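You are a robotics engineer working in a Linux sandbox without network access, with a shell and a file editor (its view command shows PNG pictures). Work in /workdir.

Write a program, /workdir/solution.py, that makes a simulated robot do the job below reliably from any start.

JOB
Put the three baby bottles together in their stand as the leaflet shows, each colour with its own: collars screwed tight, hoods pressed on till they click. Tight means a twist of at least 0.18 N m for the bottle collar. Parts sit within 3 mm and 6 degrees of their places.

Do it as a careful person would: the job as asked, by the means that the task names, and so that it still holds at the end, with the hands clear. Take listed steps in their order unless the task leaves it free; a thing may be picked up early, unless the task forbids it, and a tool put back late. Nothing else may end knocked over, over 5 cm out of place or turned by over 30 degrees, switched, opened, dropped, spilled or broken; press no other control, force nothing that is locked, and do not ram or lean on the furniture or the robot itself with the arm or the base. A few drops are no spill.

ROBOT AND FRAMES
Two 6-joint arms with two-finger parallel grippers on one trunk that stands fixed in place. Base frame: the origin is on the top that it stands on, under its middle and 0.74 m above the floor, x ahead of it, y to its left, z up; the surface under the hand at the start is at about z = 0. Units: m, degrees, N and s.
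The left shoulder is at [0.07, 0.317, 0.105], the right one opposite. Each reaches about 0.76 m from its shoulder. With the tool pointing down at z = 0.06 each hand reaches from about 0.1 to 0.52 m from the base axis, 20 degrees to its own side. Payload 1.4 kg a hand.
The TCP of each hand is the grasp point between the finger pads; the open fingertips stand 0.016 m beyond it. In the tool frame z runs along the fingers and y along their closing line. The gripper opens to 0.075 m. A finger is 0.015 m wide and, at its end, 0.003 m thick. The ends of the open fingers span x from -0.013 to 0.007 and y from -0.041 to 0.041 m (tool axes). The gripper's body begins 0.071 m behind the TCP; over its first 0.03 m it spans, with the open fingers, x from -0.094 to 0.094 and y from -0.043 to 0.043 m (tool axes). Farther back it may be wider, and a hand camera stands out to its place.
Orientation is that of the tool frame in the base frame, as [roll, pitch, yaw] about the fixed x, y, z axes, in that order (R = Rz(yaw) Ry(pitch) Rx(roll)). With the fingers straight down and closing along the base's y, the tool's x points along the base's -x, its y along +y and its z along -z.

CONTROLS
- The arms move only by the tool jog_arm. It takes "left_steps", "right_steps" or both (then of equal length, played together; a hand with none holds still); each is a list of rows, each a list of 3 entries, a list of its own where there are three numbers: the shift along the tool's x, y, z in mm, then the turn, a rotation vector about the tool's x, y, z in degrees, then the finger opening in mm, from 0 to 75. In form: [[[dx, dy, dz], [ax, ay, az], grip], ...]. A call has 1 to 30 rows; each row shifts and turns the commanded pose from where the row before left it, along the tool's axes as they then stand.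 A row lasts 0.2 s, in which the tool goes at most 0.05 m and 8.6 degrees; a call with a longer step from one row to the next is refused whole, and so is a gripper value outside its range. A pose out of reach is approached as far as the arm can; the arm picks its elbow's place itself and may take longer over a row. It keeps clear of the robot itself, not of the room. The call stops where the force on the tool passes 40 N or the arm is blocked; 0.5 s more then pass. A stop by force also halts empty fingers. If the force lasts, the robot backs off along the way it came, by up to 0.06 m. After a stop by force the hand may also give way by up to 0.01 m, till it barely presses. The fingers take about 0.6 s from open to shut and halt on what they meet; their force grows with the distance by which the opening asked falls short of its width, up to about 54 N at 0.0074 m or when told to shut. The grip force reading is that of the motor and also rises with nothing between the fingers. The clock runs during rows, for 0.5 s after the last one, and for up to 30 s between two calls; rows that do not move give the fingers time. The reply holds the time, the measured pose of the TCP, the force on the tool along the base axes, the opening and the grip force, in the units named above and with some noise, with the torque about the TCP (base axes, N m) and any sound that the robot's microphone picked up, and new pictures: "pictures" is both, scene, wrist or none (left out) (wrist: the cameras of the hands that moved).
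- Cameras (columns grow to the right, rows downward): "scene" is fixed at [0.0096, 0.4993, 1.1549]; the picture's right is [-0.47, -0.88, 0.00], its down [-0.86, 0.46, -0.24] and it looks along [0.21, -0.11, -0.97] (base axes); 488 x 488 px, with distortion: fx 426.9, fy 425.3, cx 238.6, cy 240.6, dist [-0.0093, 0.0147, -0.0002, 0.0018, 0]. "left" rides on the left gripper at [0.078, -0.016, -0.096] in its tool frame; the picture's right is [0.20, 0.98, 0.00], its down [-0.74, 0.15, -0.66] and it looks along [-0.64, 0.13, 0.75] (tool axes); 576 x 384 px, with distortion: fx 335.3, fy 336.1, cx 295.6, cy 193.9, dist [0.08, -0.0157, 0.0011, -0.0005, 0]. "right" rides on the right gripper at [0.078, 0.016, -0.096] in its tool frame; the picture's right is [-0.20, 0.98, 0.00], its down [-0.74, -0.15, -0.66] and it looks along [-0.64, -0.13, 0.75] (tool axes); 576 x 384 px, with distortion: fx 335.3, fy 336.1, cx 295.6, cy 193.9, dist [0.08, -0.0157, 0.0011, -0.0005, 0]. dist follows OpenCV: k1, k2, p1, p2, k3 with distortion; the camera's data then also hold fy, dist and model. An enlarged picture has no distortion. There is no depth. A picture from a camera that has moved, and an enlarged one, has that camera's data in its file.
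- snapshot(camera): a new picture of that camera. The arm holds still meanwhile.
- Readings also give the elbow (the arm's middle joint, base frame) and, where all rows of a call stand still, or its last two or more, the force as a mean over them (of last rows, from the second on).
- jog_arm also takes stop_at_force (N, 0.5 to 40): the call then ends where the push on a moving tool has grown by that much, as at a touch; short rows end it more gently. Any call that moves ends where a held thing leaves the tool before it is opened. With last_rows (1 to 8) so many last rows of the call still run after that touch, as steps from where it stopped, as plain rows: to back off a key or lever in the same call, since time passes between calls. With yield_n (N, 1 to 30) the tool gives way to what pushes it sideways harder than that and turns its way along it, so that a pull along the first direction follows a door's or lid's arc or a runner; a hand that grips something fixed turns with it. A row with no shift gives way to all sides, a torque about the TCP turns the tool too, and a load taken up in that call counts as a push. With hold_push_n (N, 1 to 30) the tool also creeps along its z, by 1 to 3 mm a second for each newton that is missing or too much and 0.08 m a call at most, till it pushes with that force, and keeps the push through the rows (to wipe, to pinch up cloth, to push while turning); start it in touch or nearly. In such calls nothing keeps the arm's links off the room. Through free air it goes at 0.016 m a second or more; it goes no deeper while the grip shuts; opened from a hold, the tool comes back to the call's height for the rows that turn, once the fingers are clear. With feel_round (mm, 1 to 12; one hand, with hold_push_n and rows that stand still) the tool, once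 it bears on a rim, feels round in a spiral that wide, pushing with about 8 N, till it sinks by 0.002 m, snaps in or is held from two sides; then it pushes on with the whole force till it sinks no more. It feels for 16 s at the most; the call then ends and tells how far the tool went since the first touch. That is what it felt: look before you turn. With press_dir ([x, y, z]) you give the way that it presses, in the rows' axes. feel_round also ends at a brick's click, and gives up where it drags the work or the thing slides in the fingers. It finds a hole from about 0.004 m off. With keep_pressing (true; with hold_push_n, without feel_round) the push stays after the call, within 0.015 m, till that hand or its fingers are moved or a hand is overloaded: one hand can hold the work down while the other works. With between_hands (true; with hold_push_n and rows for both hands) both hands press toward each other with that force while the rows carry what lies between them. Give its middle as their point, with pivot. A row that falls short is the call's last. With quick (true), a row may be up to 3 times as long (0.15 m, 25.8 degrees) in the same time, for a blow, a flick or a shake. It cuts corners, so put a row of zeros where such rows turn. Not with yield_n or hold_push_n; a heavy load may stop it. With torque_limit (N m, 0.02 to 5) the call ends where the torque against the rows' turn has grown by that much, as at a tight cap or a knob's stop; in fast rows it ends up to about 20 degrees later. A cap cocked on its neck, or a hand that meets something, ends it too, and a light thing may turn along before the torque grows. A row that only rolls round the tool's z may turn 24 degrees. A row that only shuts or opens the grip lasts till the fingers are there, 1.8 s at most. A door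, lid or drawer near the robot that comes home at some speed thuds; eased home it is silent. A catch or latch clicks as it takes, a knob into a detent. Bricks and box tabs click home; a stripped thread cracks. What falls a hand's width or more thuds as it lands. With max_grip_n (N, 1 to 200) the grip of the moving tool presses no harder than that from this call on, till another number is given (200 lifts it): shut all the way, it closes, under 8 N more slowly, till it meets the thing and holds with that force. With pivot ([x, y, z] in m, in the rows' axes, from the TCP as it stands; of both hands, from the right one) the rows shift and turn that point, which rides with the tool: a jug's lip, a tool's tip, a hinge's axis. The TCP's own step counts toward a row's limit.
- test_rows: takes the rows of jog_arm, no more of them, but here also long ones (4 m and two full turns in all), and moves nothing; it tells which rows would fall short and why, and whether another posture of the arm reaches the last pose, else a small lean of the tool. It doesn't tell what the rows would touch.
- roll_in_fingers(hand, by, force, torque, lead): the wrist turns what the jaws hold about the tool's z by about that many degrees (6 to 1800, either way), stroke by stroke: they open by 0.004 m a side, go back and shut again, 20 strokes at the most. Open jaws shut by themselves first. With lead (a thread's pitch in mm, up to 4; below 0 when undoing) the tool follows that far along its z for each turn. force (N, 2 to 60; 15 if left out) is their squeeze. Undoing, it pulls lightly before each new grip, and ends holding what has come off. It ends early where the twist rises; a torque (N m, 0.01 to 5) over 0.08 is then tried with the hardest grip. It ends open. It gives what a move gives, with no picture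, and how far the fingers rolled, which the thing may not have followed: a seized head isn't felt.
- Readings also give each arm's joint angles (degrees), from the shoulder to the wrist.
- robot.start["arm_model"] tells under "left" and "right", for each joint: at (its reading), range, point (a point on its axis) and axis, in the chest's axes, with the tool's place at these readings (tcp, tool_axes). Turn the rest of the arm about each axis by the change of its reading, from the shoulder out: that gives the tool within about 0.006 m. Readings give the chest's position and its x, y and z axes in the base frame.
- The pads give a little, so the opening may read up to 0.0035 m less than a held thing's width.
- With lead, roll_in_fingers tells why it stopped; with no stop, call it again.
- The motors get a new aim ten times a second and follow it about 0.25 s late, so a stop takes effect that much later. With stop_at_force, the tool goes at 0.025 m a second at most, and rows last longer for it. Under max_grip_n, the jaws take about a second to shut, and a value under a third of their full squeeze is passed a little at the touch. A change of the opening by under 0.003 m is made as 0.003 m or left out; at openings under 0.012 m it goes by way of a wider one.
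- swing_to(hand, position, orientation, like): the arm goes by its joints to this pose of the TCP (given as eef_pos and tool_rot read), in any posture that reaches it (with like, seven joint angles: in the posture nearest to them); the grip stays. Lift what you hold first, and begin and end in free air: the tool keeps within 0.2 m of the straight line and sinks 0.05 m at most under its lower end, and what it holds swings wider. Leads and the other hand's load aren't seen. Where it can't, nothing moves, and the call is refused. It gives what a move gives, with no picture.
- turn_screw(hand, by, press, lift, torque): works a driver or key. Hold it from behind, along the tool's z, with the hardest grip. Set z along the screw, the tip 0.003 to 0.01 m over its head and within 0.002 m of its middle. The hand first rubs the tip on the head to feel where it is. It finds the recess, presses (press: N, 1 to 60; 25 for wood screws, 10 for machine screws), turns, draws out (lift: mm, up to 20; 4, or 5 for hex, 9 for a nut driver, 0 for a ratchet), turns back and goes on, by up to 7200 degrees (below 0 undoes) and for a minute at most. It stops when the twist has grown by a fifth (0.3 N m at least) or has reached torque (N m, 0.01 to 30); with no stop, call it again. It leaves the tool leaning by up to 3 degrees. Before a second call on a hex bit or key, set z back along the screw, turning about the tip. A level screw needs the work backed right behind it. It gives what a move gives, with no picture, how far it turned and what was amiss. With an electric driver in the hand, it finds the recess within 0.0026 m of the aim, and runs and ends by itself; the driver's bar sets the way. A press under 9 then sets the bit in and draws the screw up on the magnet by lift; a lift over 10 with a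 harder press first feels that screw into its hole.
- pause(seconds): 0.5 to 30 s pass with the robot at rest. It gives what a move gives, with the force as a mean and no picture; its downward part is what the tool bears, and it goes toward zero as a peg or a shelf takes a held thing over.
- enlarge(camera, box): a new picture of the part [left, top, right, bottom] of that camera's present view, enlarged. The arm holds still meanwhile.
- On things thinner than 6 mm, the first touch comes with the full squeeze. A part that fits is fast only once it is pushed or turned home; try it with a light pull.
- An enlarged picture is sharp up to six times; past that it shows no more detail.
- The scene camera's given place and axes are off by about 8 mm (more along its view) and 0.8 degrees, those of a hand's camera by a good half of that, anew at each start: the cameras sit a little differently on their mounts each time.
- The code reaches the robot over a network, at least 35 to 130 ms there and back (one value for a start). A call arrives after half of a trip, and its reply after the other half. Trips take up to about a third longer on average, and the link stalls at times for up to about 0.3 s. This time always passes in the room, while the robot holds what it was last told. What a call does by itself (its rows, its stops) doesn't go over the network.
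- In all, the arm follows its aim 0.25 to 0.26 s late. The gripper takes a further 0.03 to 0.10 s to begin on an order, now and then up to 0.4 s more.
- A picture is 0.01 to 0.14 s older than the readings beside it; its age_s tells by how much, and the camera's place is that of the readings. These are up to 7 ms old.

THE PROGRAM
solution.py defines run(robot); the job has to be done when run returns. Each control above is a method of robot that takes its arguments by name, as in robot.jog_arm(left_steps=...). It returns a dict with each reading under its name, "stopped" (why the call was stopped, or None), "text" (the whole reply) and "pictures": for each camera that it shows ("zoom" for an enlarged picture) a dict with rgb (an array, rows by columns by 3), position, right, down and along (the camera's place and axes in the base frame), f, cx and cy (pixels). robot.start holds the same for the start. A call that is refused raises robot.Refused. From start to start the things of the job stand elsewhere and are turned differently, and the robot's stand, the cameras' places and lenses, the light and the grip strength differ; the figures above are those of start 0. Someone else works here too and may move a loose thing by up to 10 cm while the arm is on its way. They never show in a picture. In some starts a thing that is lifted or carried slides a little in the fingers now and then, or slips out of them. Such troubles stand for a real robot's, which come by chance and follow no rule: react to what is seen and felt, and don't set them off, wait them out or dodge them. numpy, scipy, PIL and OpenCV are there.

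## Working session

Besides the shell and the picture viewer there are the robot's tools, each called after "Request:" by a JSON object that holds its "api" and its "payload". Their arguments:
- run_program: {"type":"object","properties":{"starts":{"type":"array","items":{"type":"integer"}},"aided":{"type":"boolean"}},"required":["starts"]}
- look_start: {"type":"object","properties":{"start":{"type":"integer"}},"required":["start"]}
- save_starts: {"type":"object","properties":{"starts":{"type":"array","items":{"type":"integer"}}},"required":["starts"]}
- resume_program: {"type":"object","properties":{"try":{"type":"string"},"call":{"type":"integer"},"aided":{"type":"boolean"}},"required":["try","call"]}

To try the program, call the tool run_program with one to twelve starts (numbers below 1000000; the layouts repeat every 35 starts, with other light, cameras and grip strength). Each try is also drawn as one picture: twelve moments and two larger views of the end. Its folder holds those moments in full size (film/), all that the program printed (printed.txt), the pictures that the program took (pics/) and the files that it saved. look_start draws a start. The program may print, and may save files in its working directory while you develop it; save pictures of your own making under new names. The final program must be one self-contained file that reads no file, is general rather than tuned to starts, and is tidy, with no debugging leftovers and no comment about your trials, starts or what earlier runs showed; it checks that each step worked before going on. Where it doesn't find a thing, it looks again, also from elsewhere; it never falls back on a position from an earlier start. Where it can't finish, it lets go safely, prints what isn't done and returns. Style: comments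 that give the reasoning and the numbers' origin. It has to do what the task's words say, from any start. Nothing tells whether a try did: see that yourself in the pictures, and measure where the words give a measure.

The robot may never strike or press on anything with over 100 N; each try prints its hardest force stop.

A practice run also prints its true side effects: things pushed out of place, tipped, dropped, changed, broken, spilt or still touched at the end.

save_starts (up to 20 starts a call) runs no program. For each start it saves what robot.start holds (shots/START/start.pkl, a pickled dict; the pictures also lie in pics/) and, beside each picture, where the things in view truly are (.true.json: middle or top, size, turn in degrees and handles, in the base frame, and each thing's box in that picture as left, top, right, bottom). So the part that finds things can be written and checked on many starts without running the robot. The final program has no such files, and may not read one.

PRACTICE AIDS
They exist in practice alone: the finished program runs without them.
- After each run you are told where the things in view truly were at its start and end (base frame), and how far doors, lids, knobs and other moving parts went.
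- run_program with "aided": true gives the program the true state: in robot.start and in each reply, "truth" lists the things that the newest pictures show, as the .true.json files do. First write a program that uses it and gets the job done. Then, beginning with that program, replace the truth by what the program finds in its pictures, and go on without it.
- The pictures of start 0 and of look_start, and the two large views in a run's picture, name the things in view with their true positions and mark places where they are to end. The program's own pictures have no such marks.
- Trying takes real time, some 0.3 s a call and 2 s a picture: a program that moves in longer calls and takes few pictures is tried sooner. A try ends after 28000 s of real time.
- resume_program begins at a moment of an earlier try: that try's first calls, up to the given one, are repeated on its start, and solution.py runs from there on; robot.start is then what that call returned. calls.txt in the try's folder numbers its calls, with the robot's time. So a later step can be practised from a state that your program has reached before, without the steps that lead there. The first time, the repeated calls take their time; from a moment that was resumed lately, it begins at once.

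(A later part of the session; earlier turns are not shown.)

View /workdir/v/c.png

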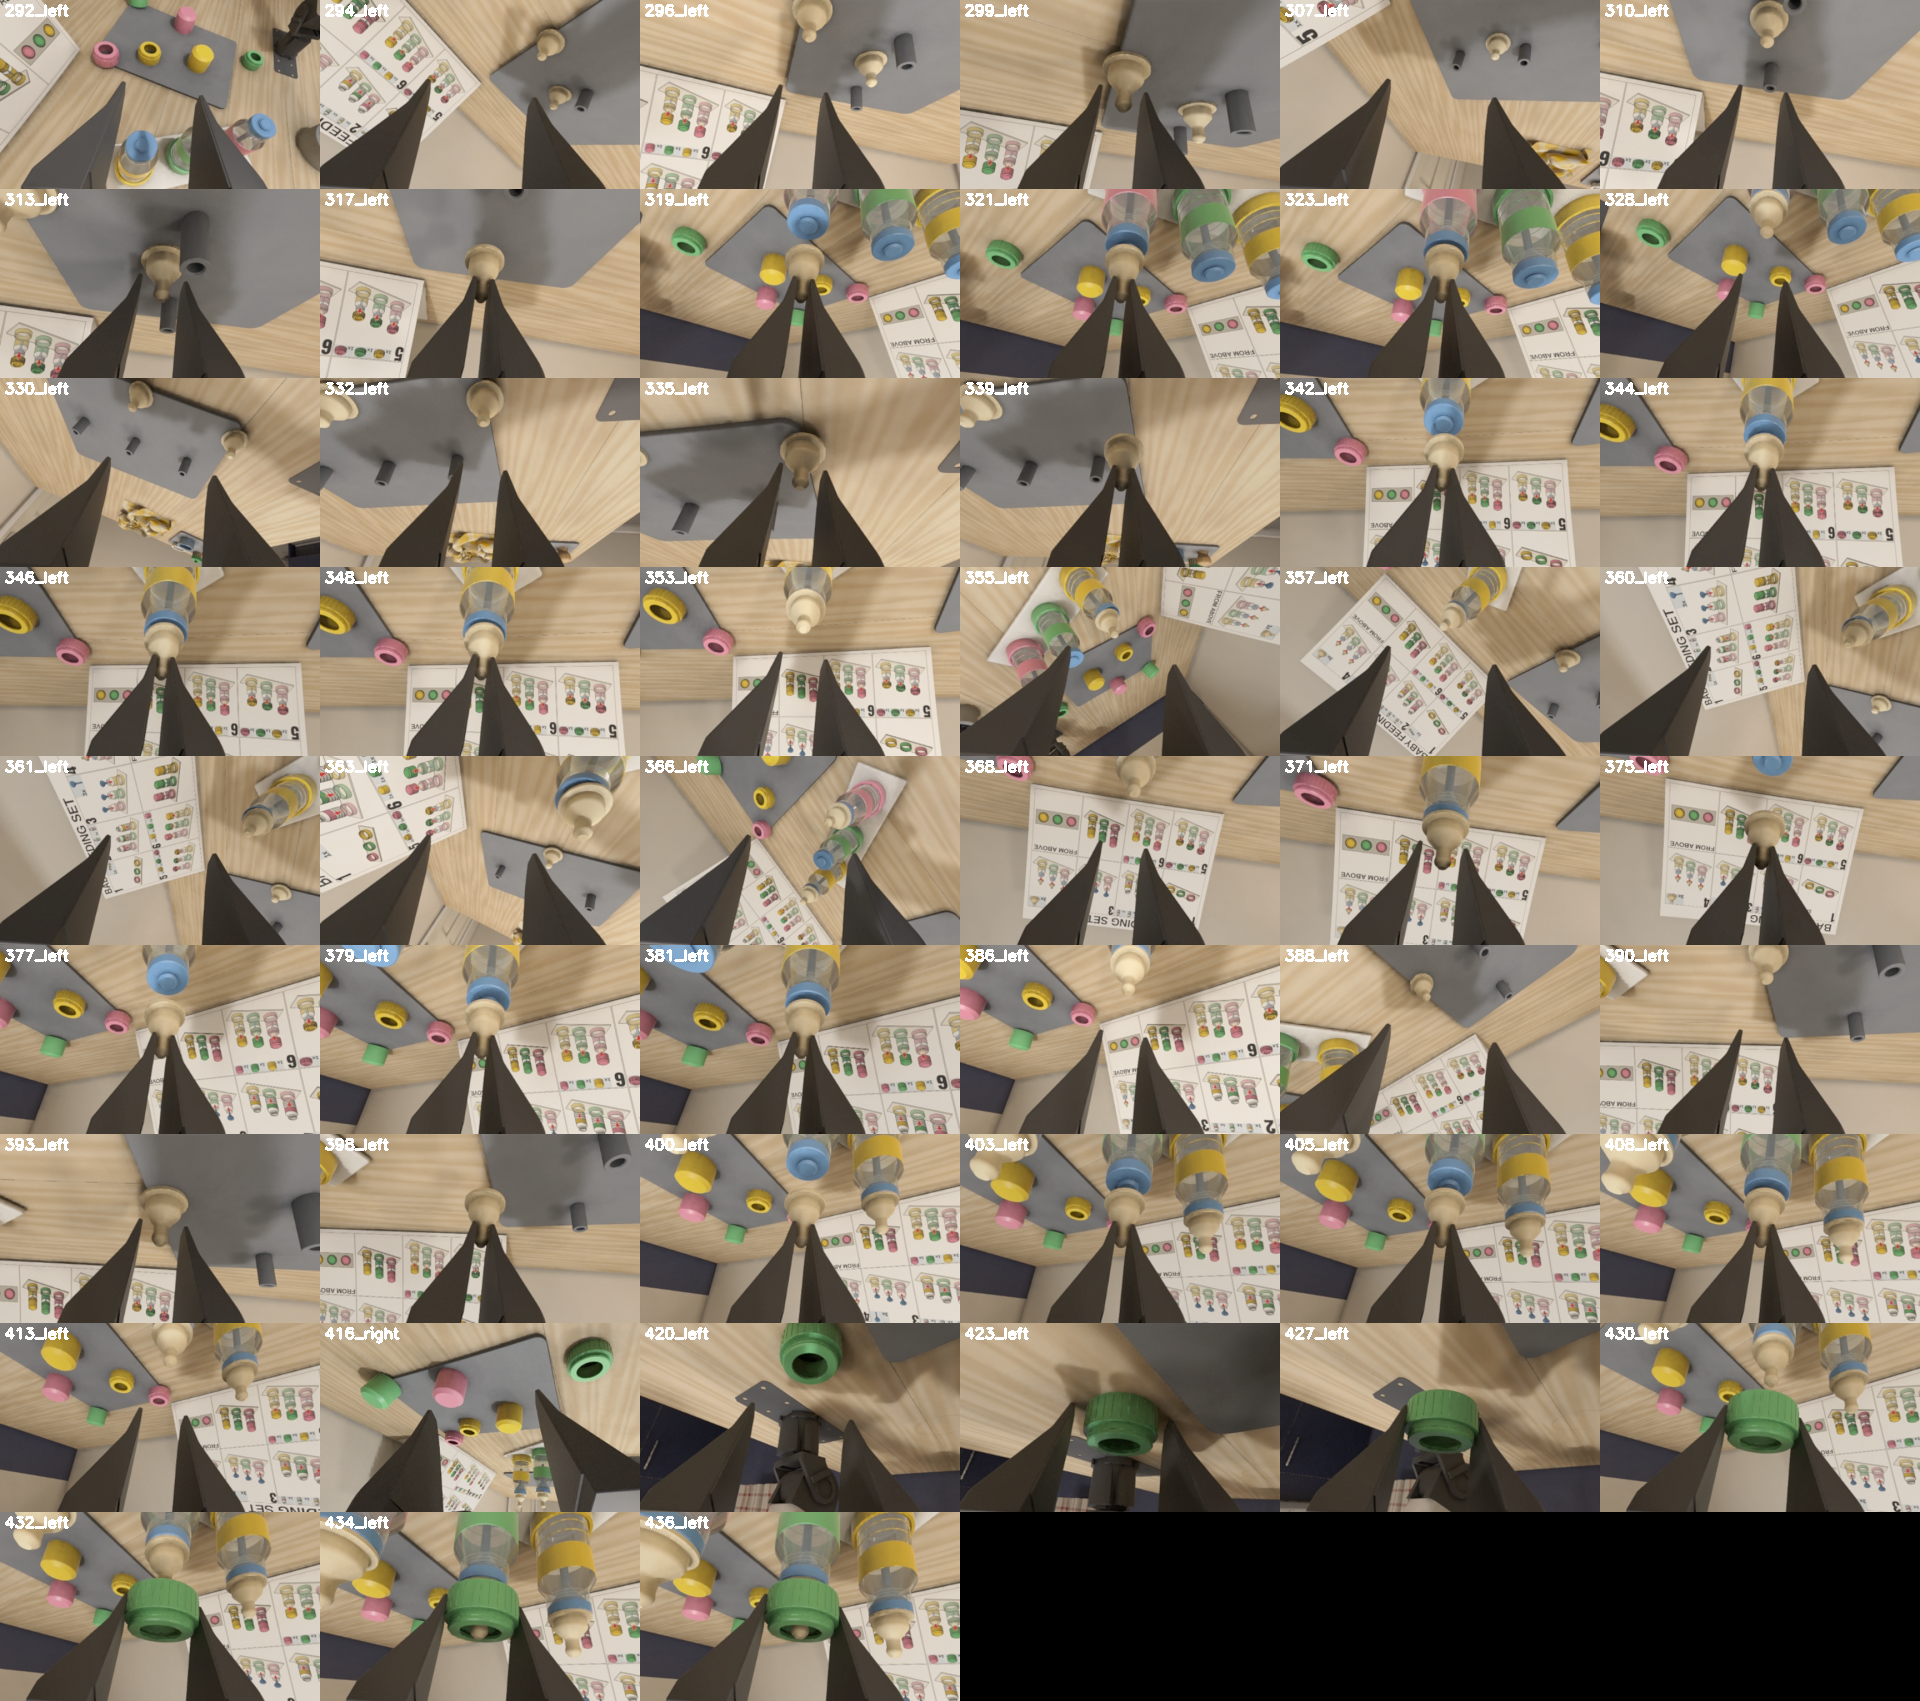

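View /workdir/v/d.png

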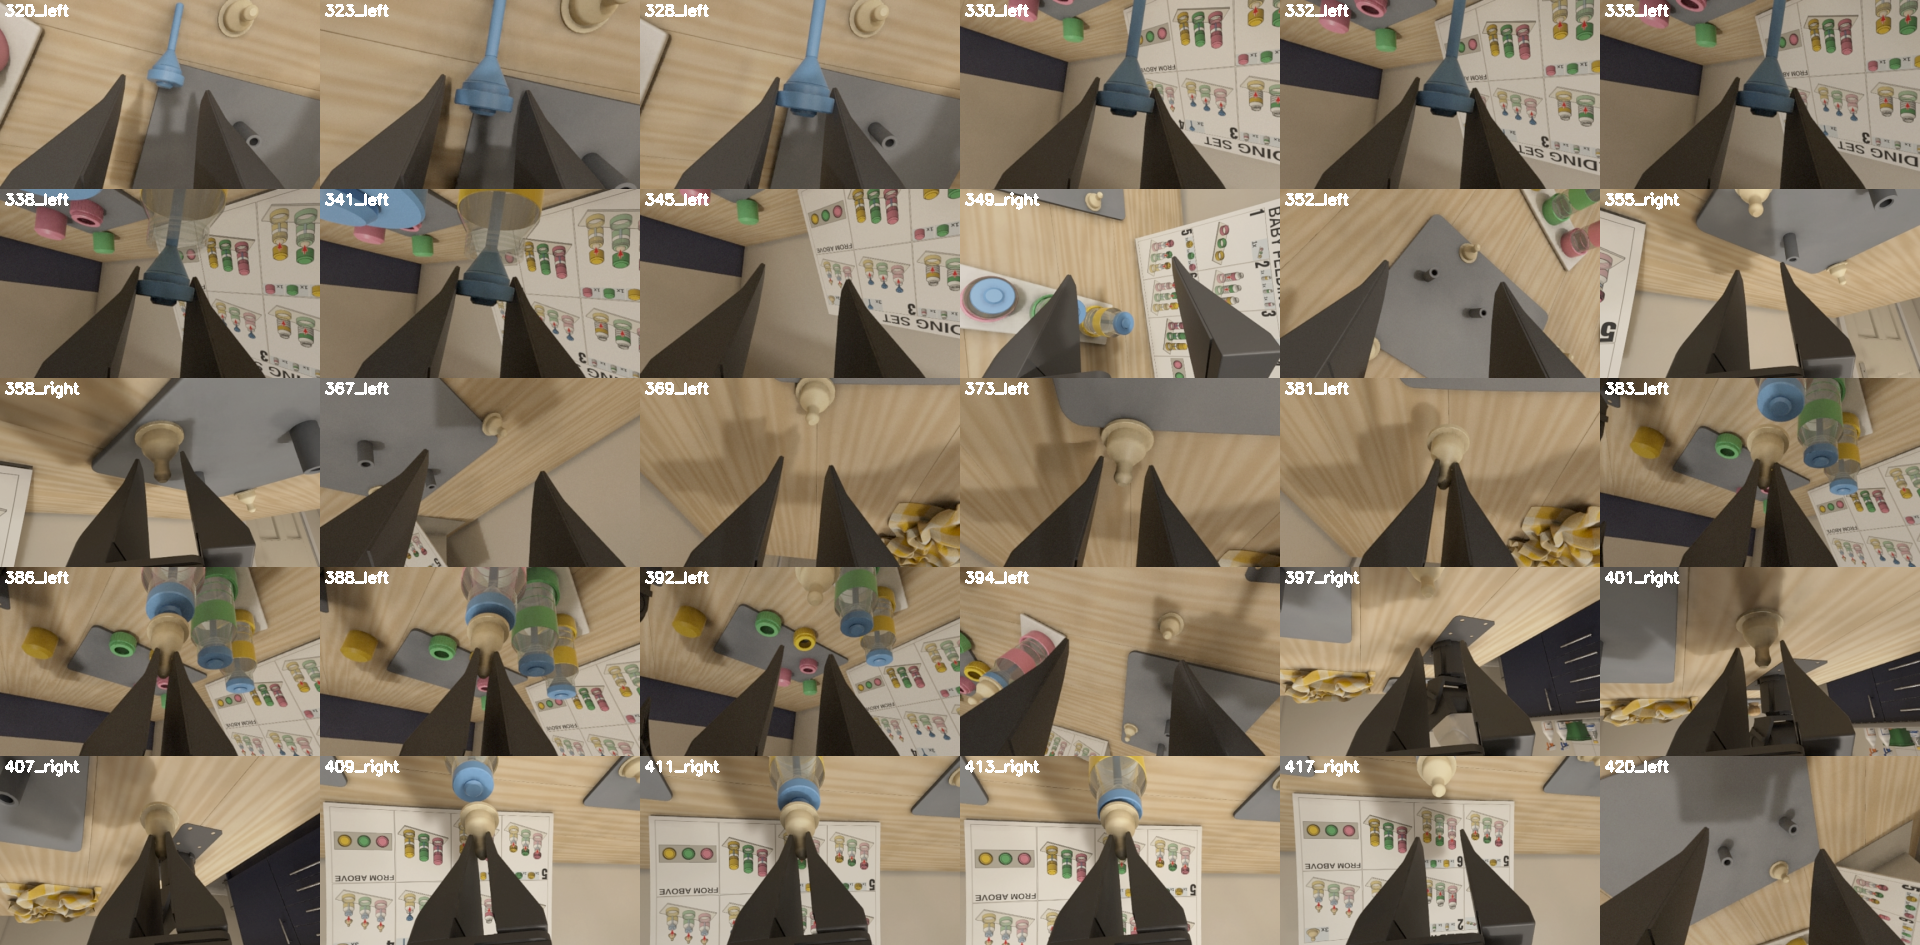

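View /workdir/v/e.png

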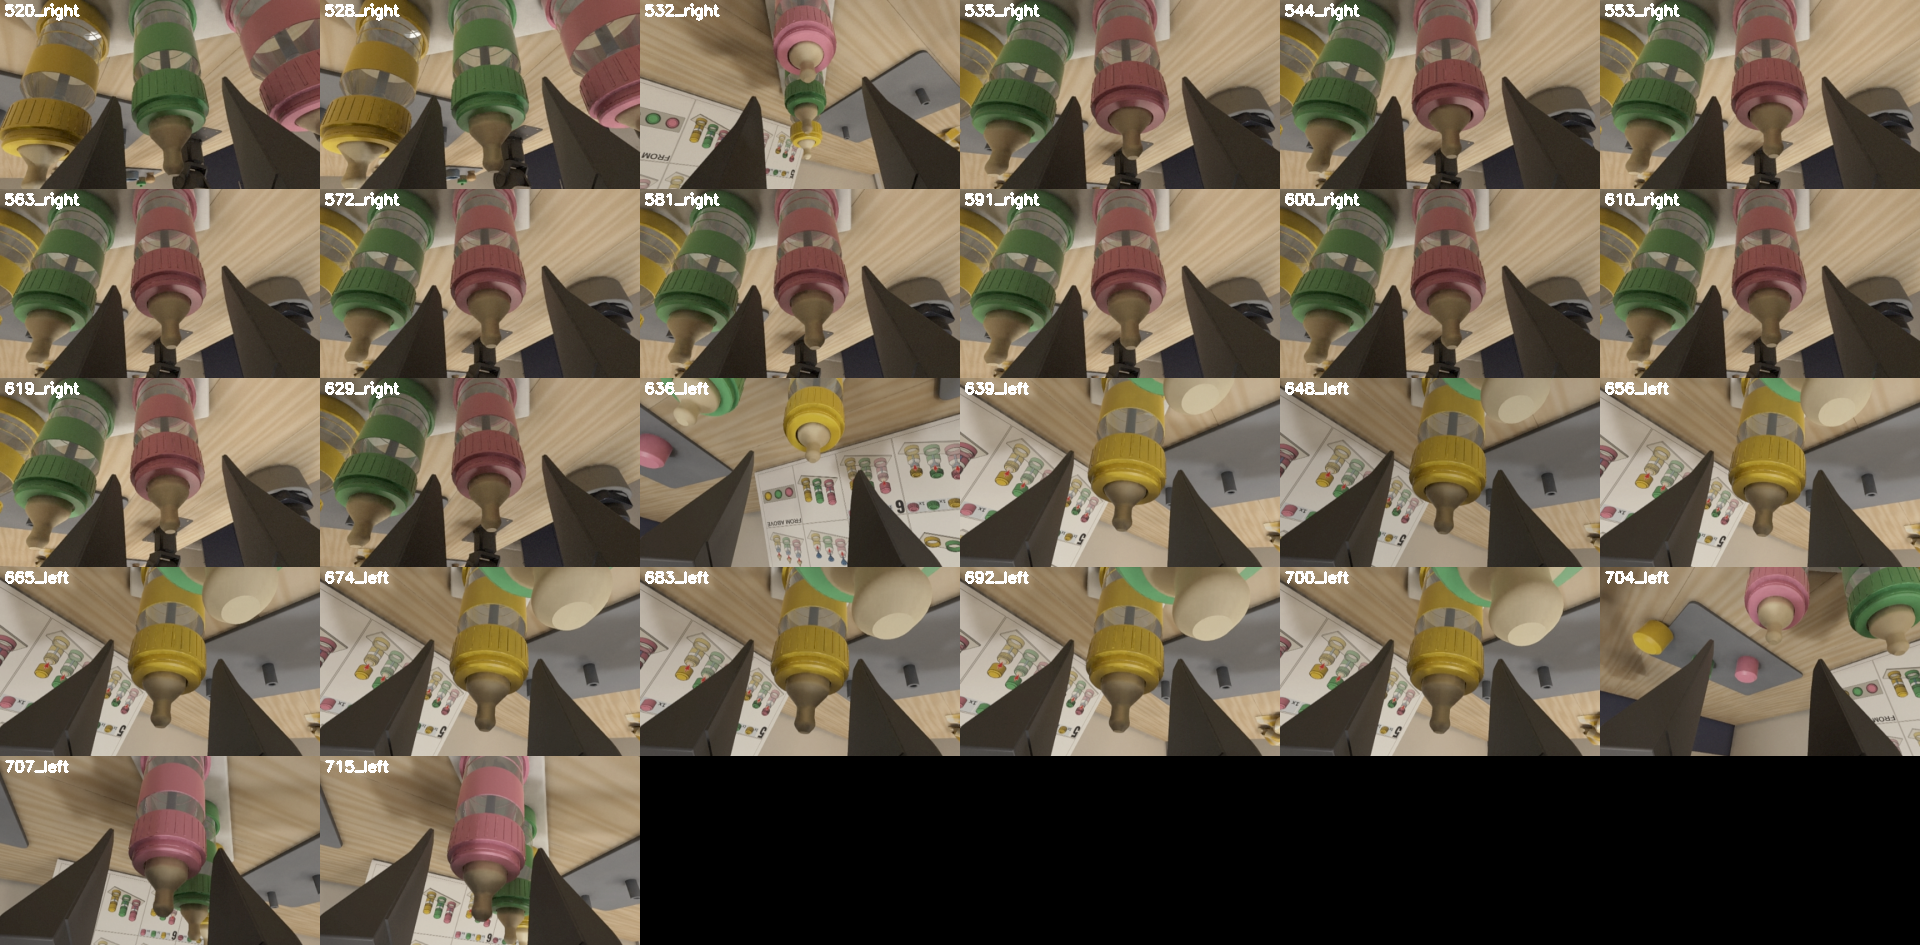

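Request:
{"api": "run_program", "payload": {"starts": [2059,2060,2061,2062,2063,2064,2065,2066,2067,2068,2104,2113]}}

```text
start 2059: the program ran to its end; ended at 1390 s after 820 calls; force stops 0; side effects: none; picture: runs/064_start2059/film.png
truly, at the start (base frame, m): bottle stand middle [0.378, 0.036, 0.016], turned -4.0 degrees; baby bottle middle [0.375, 0.45, 0.063], turned -90.0 degrees; bottle vent middle [0.182, 0.323, 0.012], turned -134.0 degrees; baby bottle middle [0.439, 0.287, 0.063], turned -126.0 degrees; bottle vent middle [0.375, 0.373, 0.05], turned -90.0 degrees; bottle teat middle [0.549, 0.33, 0.023], turned 72.0 degrees; baby bottle middle [0.302, 0.479, 0.063], turned 171.0 degrees; bottle vent middle [0.534, 0.405, 0.017], turned -161.0 degrees; bottle teat middle [0.521, 0.256, 0.024], turned -147.0 degrees; teat hood middle [0.34, -0.348, 0.032], turned 61.0 degrees; bottle collar middle [0.238, -0.163, 0.022], turned -15.0 degrees; teat hood middle [0.422, -0.276, 0.032], turned 92.0 degrees; bottle collar middle [0.471, -0.367, 0.022], turned -161.0 degrees; teat hood middle [0.256, -0.309, 0.032], turned 172.0 degrees; drying board middle [0.346, -0.253, 0.004], turned -99.0 degrees; drying board middle [0.375, 0.385, 0.022], turned -90.0 degrees
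truly, at the end (base frame, m): bottle stand middle [0.379, 0.037, 0.016], turned -3.0 degrees; baby bottle middle [0.292, 0.042, 0.064], turned -131.0 degrees; bottle vent middle [0.467, 0.032, 0.09], turned -56.0 degrees; bottle teat middle [0.379, 0.038, 0.146], turned 79.0 degrees; baby bottle middle [0.379, 0.037, 0.064], turned 162.0 degrees; bottle vent middle [0.291, 0.042, 0.09], turned -164.0 degrees; bottle teat middle [0.291, 0.042, 0.146], turned 7.0 degrees; baby bottle middle [0.467, 0.031, 0.064], turned 62.0 degrees; bottle teat middle [0.468, 0.032, 0.146], turned -159.0 degrees; bottle collar middle [0.292, 0.042, 0.12], turned -175.0 degrees; bottle collar middle [0.379, 0.037, 0.12], turned -110.0 degrees; teat hood middle [0.379, 0.037, 0.15], turned 143.0 degrees; bottle collar middle [0.467, 0.031, 0.12], turned 66.0 degrees; teat hood middle [0.467, 0.031, 0.15], turned 127.0 degrees; drip dish middle [0.095, 0.765, 0.023], turned -90.0 degrees; wooden knob middle [0.008, 0.765, 0.028], turned -90.0 degrees
green bottle placed
pink bottle placed
yellow bottle placed
blue vent placed
blue vent placed
trouble: the left arm was out of reach
blue vent placed
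trouble: the grip on the beige teat failed at 9 mm
beige teat placed
beige teat placed
beige teat placed
green collar placed
pink collar placed
yellow collar placed
green collar tight
pink collar tight
yellow collar tight
green hood placed
pink hood placed
yellow hood placed
green hood clicked
pink hood clicked
yellow hood clicked
green bottle done
pink bottle done
yellow bottle done

start 2060: the program ran to its end; ended at 1634 s after 890 calls; force stops 0; side effects: none; picture: runs/064_start2060/film.png
truly, at the start (base frame, m): bottle stand middle [0.425, 0.161, 0.016], turned 54.0 degrees; baby bottle middle [0.401, 0.582, 0.063], turned 147.0 degrees; bottle vent middle [0.225, 0.418, 0.016], turned -77.0 degrees; bottle teat middle [0.079, 0.451, 0.019], turned 138.0 degrees; baby bottle middle [0.527, 0.578, 0.063], turned 23.0 degrees; bottle vent middle [0.317, 0.441, 0.02], turned 148.0 degrees; bottle teat middle [0.423, 0.371, 0.027], turned -95.0 degrees; baby bottle middle [0.259, 0.687, 0.026], turned 6.0 degrees; bottle vent middle [0.424, 0.5, 0.02], turned 162.0 degrees; bottle teat middle [0.512, 0.354, 0.024], turned 147.0 degrees; bottle collar middle [0.547, -0.094, 0.02], turned -153.0 degrees; teat hood middle [0.365, -0.062, 0.032], turned -158.0 degrees; bottle collar middle [0.268, -0.153, 0.022], turned -19.0 degrees; teat hood middle [0.438, -0.28, 0.029], turned 169.0 degrees; bottle collar middle [0.446, -0.118, 0.022], turned 120.0 degrees; teat hood middle [0.286, -0.262, 0.032], turned 175.0 degrees
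truly, at the end (base frame, m): bottle stand middle [0.426, 0.16, 0.016], turned 54.0 degrees; baby bottle middle [0.374, 0.089, 0.064], turned -9.0 degrees; baby bottle middle [0.427, 0.16, 0.064], turned -39.0 degrees; baby bottle middle [0.478, 0.232, 0.064], turned -129.0 degrees; bottle collar middle [0.374, 0.089, 0.12], turned 137.0 degrees; teat hood middle [0.374, 0.089, 0.15], turned -136.0 degrees; bottle collar middle [0.427, 0.16, 0.12], turned -80.0 degrees; teat hood middle [0.427, 0.16, 0.15], turned -74.0 degrees; bottle collar middle [0.478, 0.232, 0.12], turned 57.0 degrees; teat hood middle [0.478, 0.232, 0.15], turned -148.0 degrees; drying board middle [0.376, 0.485, 0.022], turned -90.0 degrees; drip dish middle [0.083, 0.848, 0.023], turned -82.0 degrees; wooden knob middle [-0.021, 0.838, 0.028], turned -101.0 degrees
green bottle placed
pink bottle placed
yellow bottle placed
blue vent placed
blue vent placed
blue vent placed
trouble: the left arm was stopped in row 2 (left hand): the held thing left the tool; the commanded pose is now the measured one
beige teat placed
beige teat placed
trouble: the left arm was stopped in row 4 (left hand): the held thing left the tool; the commanded pose is now the measured one
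beige teat placed
green collar placed
pink collar placed
yellow collar placed
green collar tight
pink collar tight
yellow collar tight
green hood placed
pink hood placed
yellow hood placed
green hood clicked
pink hood clicked
yellow hood clicked
green bottle done
pink bottle done
yellow bottle done

start 2061: the program ran to its end; ended at 1313 s after 783 calls; force stops 0; side effects: none; picture: runs/064_start2061/film.png
truly, at the start (base frame, m): bottle stand middle [0.296, -0.042, 0.016], turned 123.0 degrees; baby bottle middle [0.336, 0.366, 0.063], turned -92.0 degrees; bottle teat middle [0.245, 0.174, 0.024], turned -51.0 degrees; baby bottle middle [0.581, 0.34, 0.026], turned 93.0 degrees; bottle vent middle [0.437, 0.204, 0.02], turned -125.0 degrees; bottle teat middle [0.315, 0.324, 0.027], turned -116.0 degrees; baby bottle middle [0.254, 0.397, 0.063], turned 44.0 degrees; bottle vent middle [0.401, 0.384, 0.02], turned 57.0 degrees; bottle teat middle [0.547, 0.412, 0.019], turned 113.0 degrees; bottle collar middle [0.323, -0.468, 0.02], turned -148.0 degrees; teat hood middle [0.32, -0.287, 0.032], turned -32.0 degrees; bottle collar middle [0.211, -0.242, 0.021], turned 129.0 degrees; teat hood middle [0.463, -0.21, 0.03], turned 71.0 degrees; bottle collar middle [0.41, -0.307, 0.022], turned 168.0 degrees; teat hood middle [0.219, -0.382, 0.032], turned -92.0 degrees; drying board middle [0.37, -0.34, 0.004], turned -89.0 degrees
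truly, at the end (base frame, m): baby bottle middle [0.345, -0.115, 0.064], turned 110.0 degrees; bottle teat middle [0.345, -0.115, 0.146], turned -121.0 degrees; bottle teat middle [0.297, -0.041, 0.146], turned -130.0 degrees; bottle vent middle [0.345, -0.114, 0.09], turned -37.0 degrees; bottle collar middle [0.345, -0.115, 0.12], turned 165.0 degrees; teat hood middle [0.345, -0.115, 0.15], turned -72.0 degrees; bottle collar middle [0.297, -0.041, 0.12], turned 102.0 degrees; teat hood middle [0.297, -0.041, 0.15], turned 33.0 degrees; bottle collar middle [0.249, 0.033, 0.12], turned 110.0 degrees; teat hood middle [0.249, 0.033, 0.15], turned -83.0 degrees; drip dish middle [0.095, 0.665, 0.023], turned -90.0 degrees; wooden knob middle [0.008, 0.665, 0.028], turned -90.0 degrees; drying board middle [0.055, 0.71, 0.004], turned -90.0 degrees; yellow towel middle [0.284, 0.696, 0.015], its own corners [[0.179, 0.569, 0.001], [0.37, 0.578, 0.002], [0.381, 0.819, 0.001], [0.188, 0.813, 0.001]], 33% lying open; drip grid middle [0.095, 0.762, 0.017], turned -90.0 degrees; drying board middle [0.334, 0.301, 0.022], turned -92.0 degrees
pink bottle placed
yellow bottle placed
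green bottle placed
blue vent placed
blue vent placed
blue vent placed
beige teat placed
trouble: the left arm was stopped in row 7 (left hand): the held thing left the tool; the commanded pose is now the measured one
beige teat placed
beige teat placed
green collar placed
pink collar placed
yellow collar placed
green collar tight
pink collar tight
yellow collar tight
green hood placed
pink hood placed
yellow hood placed
green hood clicked
pink hood clicked
yellow hood clicked
green bottle done
pink bottle done
yellow bottle done

start 2062: the program ran to its end; ended at 1217 s after 736 calls; force stops 0; side effects: none; picture: runs/064_start2062/film.png
truly, at the start (base frame, m): bottle stand middle [0.406, 0.252, 0.016], turned 50.0 degrees; baby bottle middle [0.341, 0.601, 0.063], turned -114.0 degrees; bottle vent middle [0.228, 0.591, 0.016], turned -78.0 degrees; bottle teat middle [0.103, 0.585, 0.019], turned 147.0 degrees; baby bottle middle [0.615, 0.696, 0.026], turned 90.0 degrees; bottle vent middle [0.484, 0.494, 0.02], turned -66.0 degrees; bottle teat middle [0.341, 0.508, 0.027], turned 77.0 degrees; baby bottle middle [0.269, 0.38, 0.026], turned -7.0 degrees; bottle vent middle [0.513, 0.583, 0.02], turned -154.0 degrees; bottle teat middle [0.444, 0.67, 0.027], turned 109.0 degrees; bottle collar middle [0.467, -0.022, 0.022], turned 170.0 degrees; teat hood middle [0.473, -0.176, 0.028], turned 38.0 degrees; bottle collar middle [0.159, -0.048, 0.014], turned 65.0 degrees; teat hood middle [0.368, -0.16, 0.032], turned 19.0 degrees; bottle collar middle [0.326, 0.013, 0.022], turned 100.0 degrees; teat hood middle [0.269, -0.166, 0.032], turned -164.0 degrees
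truly, at the end (base frame, m): bottle stand middle [0.407, 0.252, 0.016], turned 50.0 degrees; baby bottle middle [0.351, 0.184, 0.064], turned -158.0 degrees; baby bottle middle [0.408, 0.252, 0.064], turned -135.0 degrees; baby bottle middle [0.464, 0.319, 0.064], turned 54.0 degrees; bottle collar middle [0.351, 0.184, 0.12], turned 79.0 degrees; teat hood middle [0.351, 0.184, 0.15], turned 96.0 degrees; teat hood middle [0.408, 0.252, 0.15], turned 54.0 degrees; teat hood middle [0.464, 0.319, 0.15], turned -79.0 degrees; drying board middle [0.375, 0.585, 0.022], turned -90.0 degrees
pink bottle placed
trouble: the left arm was stopped in row 3 (left hand): the held thing left the tool; the commanded pose is now the measured one
green bottle placed
yellow bottle placed
blue vent placed
blue vent placed
blue vent placed
beige teat placed
beige teat placed
beige teat placed
green collar placed
pink collar placed
yellow collar placed
green collar tight
pink collar tight
yellow collar tight
green hood placed
pink hood placed
yellow hood placed
green hood clicked
pink hood clicked
yellow hood clicked
green bottle done
pink bottle done
yellow bottle done

start 2063: the program ran to its end; ended at 1329 s after 775 calls; force stops 0; side effects: none; picture: runs/064_start2063/film.png
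truly, at the start (base frame, m): bottle stand middle [0.423, -0.255, 0.016], turned -113.0 degrees; baby bottle middle [0.355, 0.178, 0.063], turned -49.0 degrees; bottle vent middle [0.279, -0.03, 0.016], turned 44.0 degrees; bottle teat middle [0.178, 0.08, 0.019], turned -31.0 degrees; baby bottle middle [0.445, 0.17, 0.063], turned 101.0 degrees; bottle vent middle [0.555, 0.129, 0.017], turned -56.0 degrees; bottle teat middle [0.394, -0.017, 0.027], turned 34.0 degrees; baby bottle middle [0.152, -0.049, 0.055], turned -115.0 degrees; bottle vent middle [0.444, 0.088, 0.02], turned 121.0 degrees; bottle teat middle [0.505, -0.016, 0.027], turned 60.0 degrees; bottle collar middle [0.478, -0.508, 0.022], turned -161.0 degrees; teat hood middle [0.479, -0.674, 0.03], turned -47.0 degrees; bottle collar middle [0.151, -0.591, 0.014], turned -20.0 degrees; teat hood middle [0.502, -0.586, 0.032], turned -99.0 degrees; bottle collar middle [0.395, -0.506, 0.022], turned 45.0 degrees; teat hood middle [0.301, -0.599, 0.032], turned 31.0 degrees
truly, at the end (base frame, m): bottle stand middle [0.424, -0.255, 0.016], turned -113.0 degrees; baby bottle middle [0.458, -0.174, 0.064], turned -72.0 degrees; bottle teat middle [0.391, -0.337, 0.146], turned -165.0 degrees; baby bottle middle [0.424, -0.255, 0.064], turned 103.0 degrees; bottle vent middle [0.424, -0.255, 0.09], turned 6.0 degrees; baby bottle middle [0.391, -0.337, 0.064], turned 180.0 degrees; bottle vent middle [0.458, -0.173, 0.09], turned 21.0 degrees; bottle teat middle [0.458, -0.173, 0.146], turned 29.0 degrees; bottle collar middle [0.458, -0.174, 0.12], turned 162.0 degrees; teat hood middle [0.458, -0.174, 0.15], turned 58.0 degrees; bottle collar middle [0.424, -0.255, 0.12], turned -55.0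 degrees; bottle collar middle [0.391, -0.337, 0.12], turned -66.0 degrees; teat hood middle [0.391, -0.337, 0.15], turned 68.0 degrees; drip dish middle [0.095, 0.465, 0.023], turned -90.0 degrees; wooden knob middle [0.008, 0.465, 0.028], turned -90.0 degrees; drip grid middle [0.095, 0.562, 0.017], turned -90.0 degrees
green bottle placed
pink bottle placed
yellow bottle placed
blue vent placed
blue vent placed
blue vent placed
beige teat placed
beige teat placed
beige teat placed
green collar placed
pink collar placed
yellow collar placed
green collar tight
pink collar tight
yellow collar tight
green hood placed
pink hood placed
yellow hood placed
green hood clicked
pink hood clicked
yellow hood clicked
green bottle done
pink bottle done
yellow bottle done

start 2064: the program ran to its end; ended at 1210 s after 731 calls; force stops 0; side effects: none; picture: runs/064_start2064/film.png
truly, at the start (base frame, m): bottle stand middle [0.354, 0.158, 0.016], turned 125.0 degrees; baby bottle middle [0.343, 0.554, 0.063], turned 123.0 degrees; bottle vent middle [0.143, 0.438, 0.012], turned 134.0 degrees; bottle teat middle [0.208, 0.352, 0.019], turned 177.0 degrees; baby bottle middle [0.483, 0.59, 0.063], turned 173.0 degrees; bottle vent middle [0.288, 0.417, 0.02], turned 71.0 degrees; bottle teat middle [0.392, 0.471, 0.027], turned -151.0 degrees; baby bottle middle [0.253, 0.596, 0.063], turned 158.0 degrees; bottle vent middle [0.511, 0.373, 0.017], turned -176.0 degrees; bottle collar middle [0.513, -0.106, 0.022], turned -102.0 degrees; teat hood middle [0.374, -0.225, 0.032], turned 44.0 degrees; bottle collar middle [0.23, -0.057, 0.022], turned -48.0 degrees; teat hood middle [0.494, -0.258, 0.032], turned -171.0 degrees; teat hood middle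 [0.233, -0.233, 0.032], turned -17.0 degrees; drying board middle [0.386, -0.15, 0.004], turned -88.0 degrees; drying board middle [0.357, 0.494, 0.022], turned -91.0 degrees
truly, at the end (base frame, m): bottle stand middle [0.354, 0.158, 0.016], turned 125.0 degrees; baby bottle middle [0.406, 0.086, 0.064], turned 40.0 degrees; baby bottle middle [0.355, 0.158, 0.064], turned -59.0 degrees; bottle vent middle [0.406, 0.086, 0.09], turned 36.0 degrees; baby bottle middle [0.304, 0.23, 0.064], turned -84.0 degrees; bottle vent middle [0.354, 0.159, 0.09], turned -32.0 degrees; bottle collar middle [0.406, 0.086, 0.12], turned 159.0 degrees; teat hood middle [0.406, 0.086, 0.15], turned 34.0 degrees; bottle collar middle [0.355, 0.158, 0.12], turned 97.0 degrees; teat hood middle [0.355, 0.158, 0.15], turned -136.0 degrees; bottle collar middle [0.304, 0.23, 0.12], turned 142.0 degrees; teat hood middle [0.304, 0.23, 0.15], turned 38.0 degrees; drying board middle [0.358, 0.494, 0.022], turned -91.0 degrees; drip dish middle [0.095, 0.865, 0.023], turned -90.0 degrees; wooden knob middle [0.008, 0.865, 0.028], turned -90.0 degrees
green bottle placed
pink bottle placed
yellow bottle placed
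blue vent placed
blue vent placed
blue vent placed
beige teat placed
beige teat placed
beige teat placed
green collar placed
pink collar placed
yellow collar placed
green collar tight
pink collar tight
yellow collar tight
green hood placed
pink hood placed
yellow hood placed
green hood clicked
pink hood clicked
yellow hood clicked
green bottle done
pink bottle done
yellow bottle done

start 2065: the program ran to its end; ended at 1401 s after 799 calls; force stops 0; side effects: none; picture: runs/064_start2065/film.png
truly, at the start (base frame, m): bottle stand middle [0.337, 0.267, 0.016], turned 121.0 degrees; baby bottle middle [0.331, 0.673, 0.063], turned 135.0 degrees; bottle vent middle [0.236, 0.507, 0.02], turned -145.0 degrees; bottle teat middle [0.188, 0.723, 0.023], turned -23.0 degrees; baby bottle middle [0.569, 0.601, 0.026], turned 82.0 degrees; bottle vent middle [0.307, 0.524, 0.02], turned 27.0 degrees; bottle teat middle [0.427, 0.466, 0.027], turned 158.0 degrees; baby bottle middle [0.089, 0.481, 0.055], turned -1.0 degrees; bottle vent middle [0.45, 0.707, 0.016], turned 119.0 degrees; bottle teat middle [0.4, 0.543, 0.027], turned -141.0 degrees; bottle collar middle [0.457, 0.007, 0.022], turned -13.0 degrees; teat hood middle [0.317, -0.183, 0.029], turned 140.0 degrees; bottle collar middle [0.163, -0.026, 0.02], turned 31.0 degrees; teat hood middle [0.405, -0.125, 0.032], turned -81.0 degrees; bottle collar middle [0.325, 0.0, 0.022], turned -107.0 degrees; teat hood middle [0.245, -0.059, 0.032], turned -102.0 degrees
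truly, at the end (base frame, m): bottle stand middle [0.337, 0.267, 0.016], turned 121.0 degrees; baby bottle middle [0.383, 0.192, 0.064], turned 44.0 degrees; bottle vent middle [0.383, 0.192, 0.09], turned 140.0 degrees; baby bottle middle [0.338, 0.268, 0.064], turned 127.0 degrees; baby bottle middle [0.291, 0.342, 0.064], turned -123.0 degrees; bottle collar middle [0.383, 0.192, 0.12], turned -104.0 degrees; teat hood middle [0.383, 0.192, 0.15], turned -161.0 degrees; bottle collar middle [0.338, 0.268, 0.12], turned 67.0 degrees; teat hood middle [0.338, 0.268, 0.15], turned -41.0 degrees; bottle collar middle [0.291, 0.342, 0.12], turned -161.0 degrees; teat hood middle [0.291, 0.342, 0.15], turned 96.0 degrees; drying board middle [0.331, 0.591, 0.022], turned -90.0 degrees
pink bottle placed
yellow bottle placed
green bottle placed
blue vent placed
blue vent placed
blue vent placed
beige teat placed
trouble: the beige teat is no longer where it was
beige teat placed
beige teat placed
green collar placed
pink collar placed
yellow collar placed
green collar tight
pink collar tight
yellow collar tight
green hood placed
pink hood placed
trouble: the left arm was stopped in row 7 (left hand): the held thing left the tool; the commanded pose is now the measured one
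yellow hood placed
green hood clicked
pink hood clicked
yellow hood clicked
green bottle done
pink bottle done
yellow bottle done

start 2066: the program ran to its end; ended at 1342 s after 802 calls; force stops 0; side effects: none; picture: runs/064_start2066/film.png
truly, at the start (base frame, m): bottle stand middle [0.311, -0.221, 0.016], turned -153.0 degrees; baby bottle middle [0.315, 0.039, 0.063], turned -84.0 degrees; bottle vent middle [0.245, -0.053, 0.017], turned 168.0 degrees; bottle teat middle [0.202, 0.136, 0.023], turned 79.0 degrees; baby bottle middle [0.455, 0.182, 0.063], turned 14.0 degrees; bottle vent middle [0.325, -0.038, 0.017], turned -119.0 degrees; bottle teat middle [0.392, 0.021, 0.027], turned 151.0 degrees; baby bottle middle [0.206, 0.277, 0.026], turned 4.0 degrees; bottle vent middle [0.465, 0.014, 0.02], turned -56.0 degrees; bottle teat middle [0.53, -0.002, 0.027], turned -52.0 degrees; bottle collar middle [0.48, -0.435, 0.022], turned -71.0 degrees; teat hood middle [0.375, -0.646, 0.032], turned 25.0 degrees; bottle collar middle [0.276, -0.575, 0.022], turned 8.0 degrees; teat hood middle [0.449, -0.54, 0.032], turned 101.0 degrees; bottle collar middle [0.4, -0.426, 0.021], turned -10.0 degrees; teat hood middle [0.185, -0.662, 0.028], turned 166.0 degrees
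truly, at the end (base frame, m): bottle stand middle [0.312, -0.221, 0.016], turned -153.0 degrees; baby bottle middle [0.391, -0.181, 0.064], turned -155.0 degrees; bottle vent middle [0.313, -0.22, 0.09], turned 7.0 degrees; bottle teat middle [0.391, -0.181, 0.146], turned -76.0 degrees; baby bottle middle [0.312, -0.22, 0.064], turned -73.0 degrees; bottle vent middle [0.234, -0.261, 0.09], turned 63.0 degrees; bottle teat middle [0.312, -0.22, 0.146], turned 83.0 degrees; baby bottle middle [0.234, -0.261, 0.064], turned 69.0 degrees; bottle vent middle [0.391, -0.181, 0.09], turned 88.0 degrees; bottle collar middle [0.391, -0.181, 0.12], turned -142.0 degrees; teat hood middle [0.391, -0.181, 0.15], turned 87.0 degrees; bottle collar middle [0.312, -0.22, 0.12], turned -60.0 degrees; teat hood middle [0.312, -0.22, 0.15], turned 150.0 degrees; bottle collar middle [0.234, -0.261, 0.12], turned -159.0 degrees; teat hood middle [0.234, -0.261, 0.15], turned -94.0 degrees; drying board middle [0.055, 0.51, 0.004], turned -90.0 degrees
green bottle placed
pink bottle placed
yellow bottle placed
blue vent placed
blue vent placed
blue vent placed
beige teat placed
trouble: the beige teat has slipped
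beige teat placed
beige teat placed
green collar placed
pink collar placed
trouble: the yellow collar is no longer where it was
yellow collar placed
green collar tight
pink collar tight
yellow collar tight
green hood placed
pink hood placed
yellow hood placed
green hood clicked
pink hood clicked
yellow hood clicked
green bottle done
pink bottle done
yellow bottle done

start 2067: the program ran to its end; ended at 1313 s after 777 calls; force stops 0; side effects: none; picture: runs/064_start2067/film.png
truly, at the start (base frame, m): bottle stand middle [0.374, 0.225, 0.016], turned -72.0 degrees; baby bottle middle [0.31, 0.734, 0.026], turned 2.0 degrees; bottle vent middle [0.114, 0.434, 0.012], turned 172.0 degrees; bottle teat middle [0.187, 0.473, 0.027], turned -59.0 degrees; baby bottle middle [0.565, 0.492, 0.026], turned 93.0 degrees; bottle vent middle [0.397, 0.605, 0.02], turned -7.0 degrees; bottle teat middle [0.369, 0.449, 0.027], turned 28.0 degrees; baby bottle middle [0.076, 0.549, 0.026], turned -82.0 degrees; bottle vent middle [0.291, 0.452, 0.02], turned 163.0 degrees; bottle teat middle [0.461, 0.417, 0.027], turned -118.0 degrees; bottle collar middle [0.462, -0.045, 0.022], turned -46.0 degrees; bottle collar middle [0.19, -0.038, 0.022], turned -113.0 degrees; teat hood middle [0.329, 0.018, 0.032], turned 86.0 degrees; bottle collar middle [0.312, -0.23, 0.019], turned -67.0 degrees; teat hood middle [0.179, -0.166, 0.032], turned 163.0 degrees; drying board middle [0.325, -0.095, 0.004], turned -90.0 degrees
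truly, at the end (base frame, m): bottle stand middle [0.374, 0.225, 0.016], turned -72.0 degrees; baby bottle middle [0.348, 0.309, 0.064], turned -107.0 degrees; baby bottle middle [0.375, 0.226, 0.064], turned -77.0 degrees; baby bottle middle [0.401, 0.142, 0.064], turned 57.0 degrees; bottle vent middle [0.348, 0.309, 0.09], turned 55.0 degrees; bottle collar middle [0.348, 0.309, 0.12], turned -94.0 degrees; teat hood middle [0.348, 0.309, 0.15], turned -154.0 degrees; teat hood middle [0.375, 0.226, 0.15], turned 164.0 degrees; bottle collar middle [0.401, 0.142, 0.12], turned -62.0 degrees; teat hood middle [0.401, 0.142, 0.15], turned -170.0 degrees; drying board middle [0.325, 0.535, 0.022], turned -90.0 degrees
yellow bottle placed
pink bottle placed
trouble: the green bottle is no longer where it was
green bottle placed
blue vent placed
blue vent placed
blue vent placed
beige teat placed
beige teat placed
beige teat placed
green collar placed
pink collar placed
yellow collar placed
green collar tight
pink collar tight
yellow collar tight
green hood placed
pink hood placed
yellow hood placed
green hood clicked
pink hood clicked
yellow hood clicked
green bottle done
pink bottle done
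yellow bottle done

start 2068: the program ran to its end; ended at 1424 s after 818 calls; force stops 0; side effects: none; picture: runs/064_start2068/film.png
truly, at the start (base frame, m): bottle stand middle [0.36, 0.314, 0.016], turned -13.0 degrees; baby bottle middle [0.412, 0.64, 0.063], turned 19.0 degrees; bottle vent middle [0.222, 0.485, 0.016], turned -101.0 degrees; bottle teat middle [0.205, 0.667, 0.023], turned 18.0 degrees; baby bottle middle [0.486, 0.648, 0.063], turned -92.0 degrees; bottle vent middle [0.559, 0.589, 0.017], turned -142.0 degrees; bottle teat middle [0.329, 0.718, 0.024], turned 109.0 degrees; baby bottle middle [0.074, 0.458, 0.055], turned 178.0 degrees; bottle vent middle [0.445, 0.783, 0.012], turned -147.0 degrees; bottle teat middle [0.452, 0.504, 0.027], turned -115.0 degrees; bottle collar middle [0.524, 0.059, 0.022], turned 92.0 degrees; teat hood middle [0.344, -0.173, 0.029], turned 89.0 degrees; bottle collar middle [0.224, 0.062, 0.021], turned 26.0 degrees; teat hood middle [0.41, -0.169, 0.03], turned 1.0 degrees; bottle collar middle [0.419, 0.04, 0.022], turned -160.0 degrees; teat hood middle [0.239, -0.18, 0.028], turned 41.0 degrees
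truly, at the end (base frame, m): bottle stand middle [0.36, 0.314, 0.016], turned -13.0 degrees; baby bottle middle [0.274, 0.333, 0.064], turned -88.0 degrees; bottle vent middle [0.36, 0.313, 0.09], turned 49.0 degrees; baby bottle middle [0.36, 0.313, 0.064], turned -153.0 degrees; bottle vent middle [0.275, 0.333, 0.09], turned 148.0 degrees; baby bottle middle [0.446, 0.295, 0.064], turned 45.0 degrees; bottle vent middle [0.447, 0.295, 0.09], turned 89.0 degrees; bottle collar middle [0.274, 0.333, 0.12], turned 27.0 degrees; teat hood middle [0.274, 0.333, 0.15], turned -75.0 degrees; bottle collar middle [0.36, 0.313, 0.12], turned -46.0 degrees; teat hood middle [0.36, 0.313, 0.15], turned 73.0 degrees; bottle collar middle [0.446, 0.295, 0.12], turned 68.0 degrees; teat hood middle [0.446, 0.295, 0.15], turned 124.0 degrees; drying board middle [0.379, 0.586, 0.022], turned -92.0 degrees
green bottle placed
pink bottle placed
trouble: the yellow bottle does not sit in its place
yellow bottle placed
blue vent placed
blue vent placed
blue vent placed
beige teat placed
beige teat placed
beige teat placed
green collar placed
pink collar placed
yellow collar placed
green collar tight
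pink collar tight
yellow collar tight
trouble: the left arm was stopped in row 13 (left hand): the held thing left the tool; the commanded pose is now the measured one
yellow hood placed
green hood placed
pink hood placed
green hood clicked
pink hood clicked
yellow hood clicked
green bottle done
pink bottle done
yellow bottle done

start 2104: the program ran to its end; ended at 1450 s after 864 calls; force stops 0; side effects: none; picture: runs/064_start2104/film.png
truly, at the start (base frame, m): bottle stand middle [0.312, 0.228, 0.016], turned 19.0 degrees; baby bottle middle [0.622, 0.563, 0.026], turned 98.0 degrees; bottle vent middle [0.203, 0.614, 0.017], turned 90.0 degrees; bottle teat middle [0.111, 0.497, 0.019], turned -24.0 degrees; baby bottle middle [0.349, 0.788, 0.026], turned -173.0 degrees; bottle vent middle [0.305, 0.569, 0.02], turned 9.0 degrees; bottle teat middle [0.429, 0.683, 0.027], turned 124.0 degrees; baby bottle middle [0.254, 0.787, 0.026], turned -8.0 degrees; bottle vent middle [0.513, 0.469, 0.016], turned 38.0 degrees; bottle teat middle [0.413, 0.622, 0.027], turned -90.0 degrees; bottle collar middle [0.495, 0.075, 0.02], turned 41.0 degrees; teat hood middle [0.466, -0.18, 0.03], turned 60.0 degrees; bottle collar middle [0.376, -0.048, 0.022], turned 113.0 degrees; teat hood middle [0.247, -0.162, 0.03], turned 89.0 degrees; leaflet middle [0.668, 0.269, 0.133], turned -90.0 degrees; drying board middle [0.373, -0.042, 0.004], turned -94.0 degrees
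truly, at the end (base frame, m): bottle stand middle [0.312, 0.229, 0.016], turned 18.0 degrees; baby bottle middle [0.229, 0.202, 0.064], turned 151.0 degrees; baby bottle middle [0.313, 0.229, 0.064], turned -128.0 degrees; baby bottle middle [0.396, 0.257, 0.064], turned -135.0 degrees; bottle collar middle [0.229, 0.202, 0.12], turned 124.0 degrees; bottle collar middle [0.313, 0.229, 0.12], turned 156.0 degrees; teat hood middle [0.313, 0.229, 0.15], turned 63.0 degrees; bottle collar middle [0.396, 0.257, 0.12], turned 27.0 degrees; teat hood middle [0.396, 0.257, 0.15], turned 161.0 degrees; drying board middle [0.377, 0.585, 0.022], turned -90.0 degrees
trouble: the green bottle is no longer where it was
pink bottle placed
yellow bottle placed
green bottle placed
blue vent placed
blue vent placed
blue vent placed
beige teat placed
beige teat placed
beige teat placed
green collar placed
pink collar placed
yellow collar placed
green collar tight
pink collar tight
yellow collar tight
green hood placed
pink hood placed
yellow hood placed
green hood clicked
pink hood clicked
yellow hood clicked
green bottle done
pink bottle done
yellow bottle done

start 2113: the program ran to its end; ended at 164 s after 74 calls; force stops 0; side effects: none; picture: runs/064_start2113/film.png
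truly, at the start (base frame, m): bottle stand middle [0.262, 0.272, 0.016], turned 158.0 degrees; baby bottle middle [0.279, 0.787, 0.026], turned 178.0 degrees; bottle vent middle [0.096, 0.506, 0.017], turned 108.0 degrees; bottle teat middle [0.008, 0.533, 0.019], turned -7.0 degrees; baby bottle middle [0.417, 0.588, 0.063], turned -80.0 degrees; bottle vent middle [0.29, 0.613, 0.02], turned 73.0 degrees; bottle teat middle [0.339, 0.524, 0.027], turned -27.0 degrees; baby bottle middle [0.156, 0.69, 0.063], turned -60.0 degrees; bottle vent middle [0.419, 0.712, 0.016], turned 115.0 degrees; bottle teat middle [0.261, 0.454, 0.022], turned 102.0 degrees; bottle collar middle [0.379, 0.067, 0.019], turned 9.0 degrees; teat hood middle [0.363, -0.143, 0.032], turned 111.0 degrees; bottle collar middle [0.157, 0.063, 0.022], turned 4.0 degrees; teat hood middle [0.373, -0.011, 0.032], turned 168.0 degrees; bottle collar middle [0.283, 0.03, 0.022], turned 83.0 degrees; teat hood middle [0.102, -0.104, 0.032], turned 49.0 degrees
truly, at the end (base frame, m): bottle stand middle [0.262, 0.272, 0.016], turned 158.0 degrees; baby bottle middle [0.279, 0.787, 0.026], turned 178.0 degrees; bottle vent middle [0.096, 0.506, 0.017], turned 108.0 degrees; bottle teat middle [0.008, 0.533, 0.019], turned -7.0 degrees; baby bottle middle [0.417, 0.588, 0.063], turned -80.0 degrees; bottle vent middle [0.29, 0.613, 0.02], turned 73.0 degrees; bottle teat middle [0.339, 0.524, 0.027], turned -27.0 degrees; baby bottle middle [0.156, 0.69, 0.063], turned -60.0 degrees; bottle vent middle [0.419, 0.712, 0.016], turned 115.0 degrees; bottle teat middle [0.261, 0.454, 0.022], turned 102.0 degrees; bottle collar middle [0.379, 0.067, 0.019], turned 9.0 degrees; teat hood middle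 [0.363, -0.143, 0.032], turned 111.0 degrees; bottle collar middle [0.157, 0.063, 0.022], turned 4.0 degrees; teat hood middle [0.373, -0.011, 0.032], turned 168.0 degrees; bottle collar middle [0.283, 0.03, 0.022], turned 83.0 degrees; teat hood middle [0.102, -0.104, 0.032], turned 49.0 degrees
trouble: the stand was not found
not done: the green bottle, from fitting the bottle on
not done: the pink bottle, from fitting the bottle on
not done: the yellow bottle, from fitting the bottle on
```

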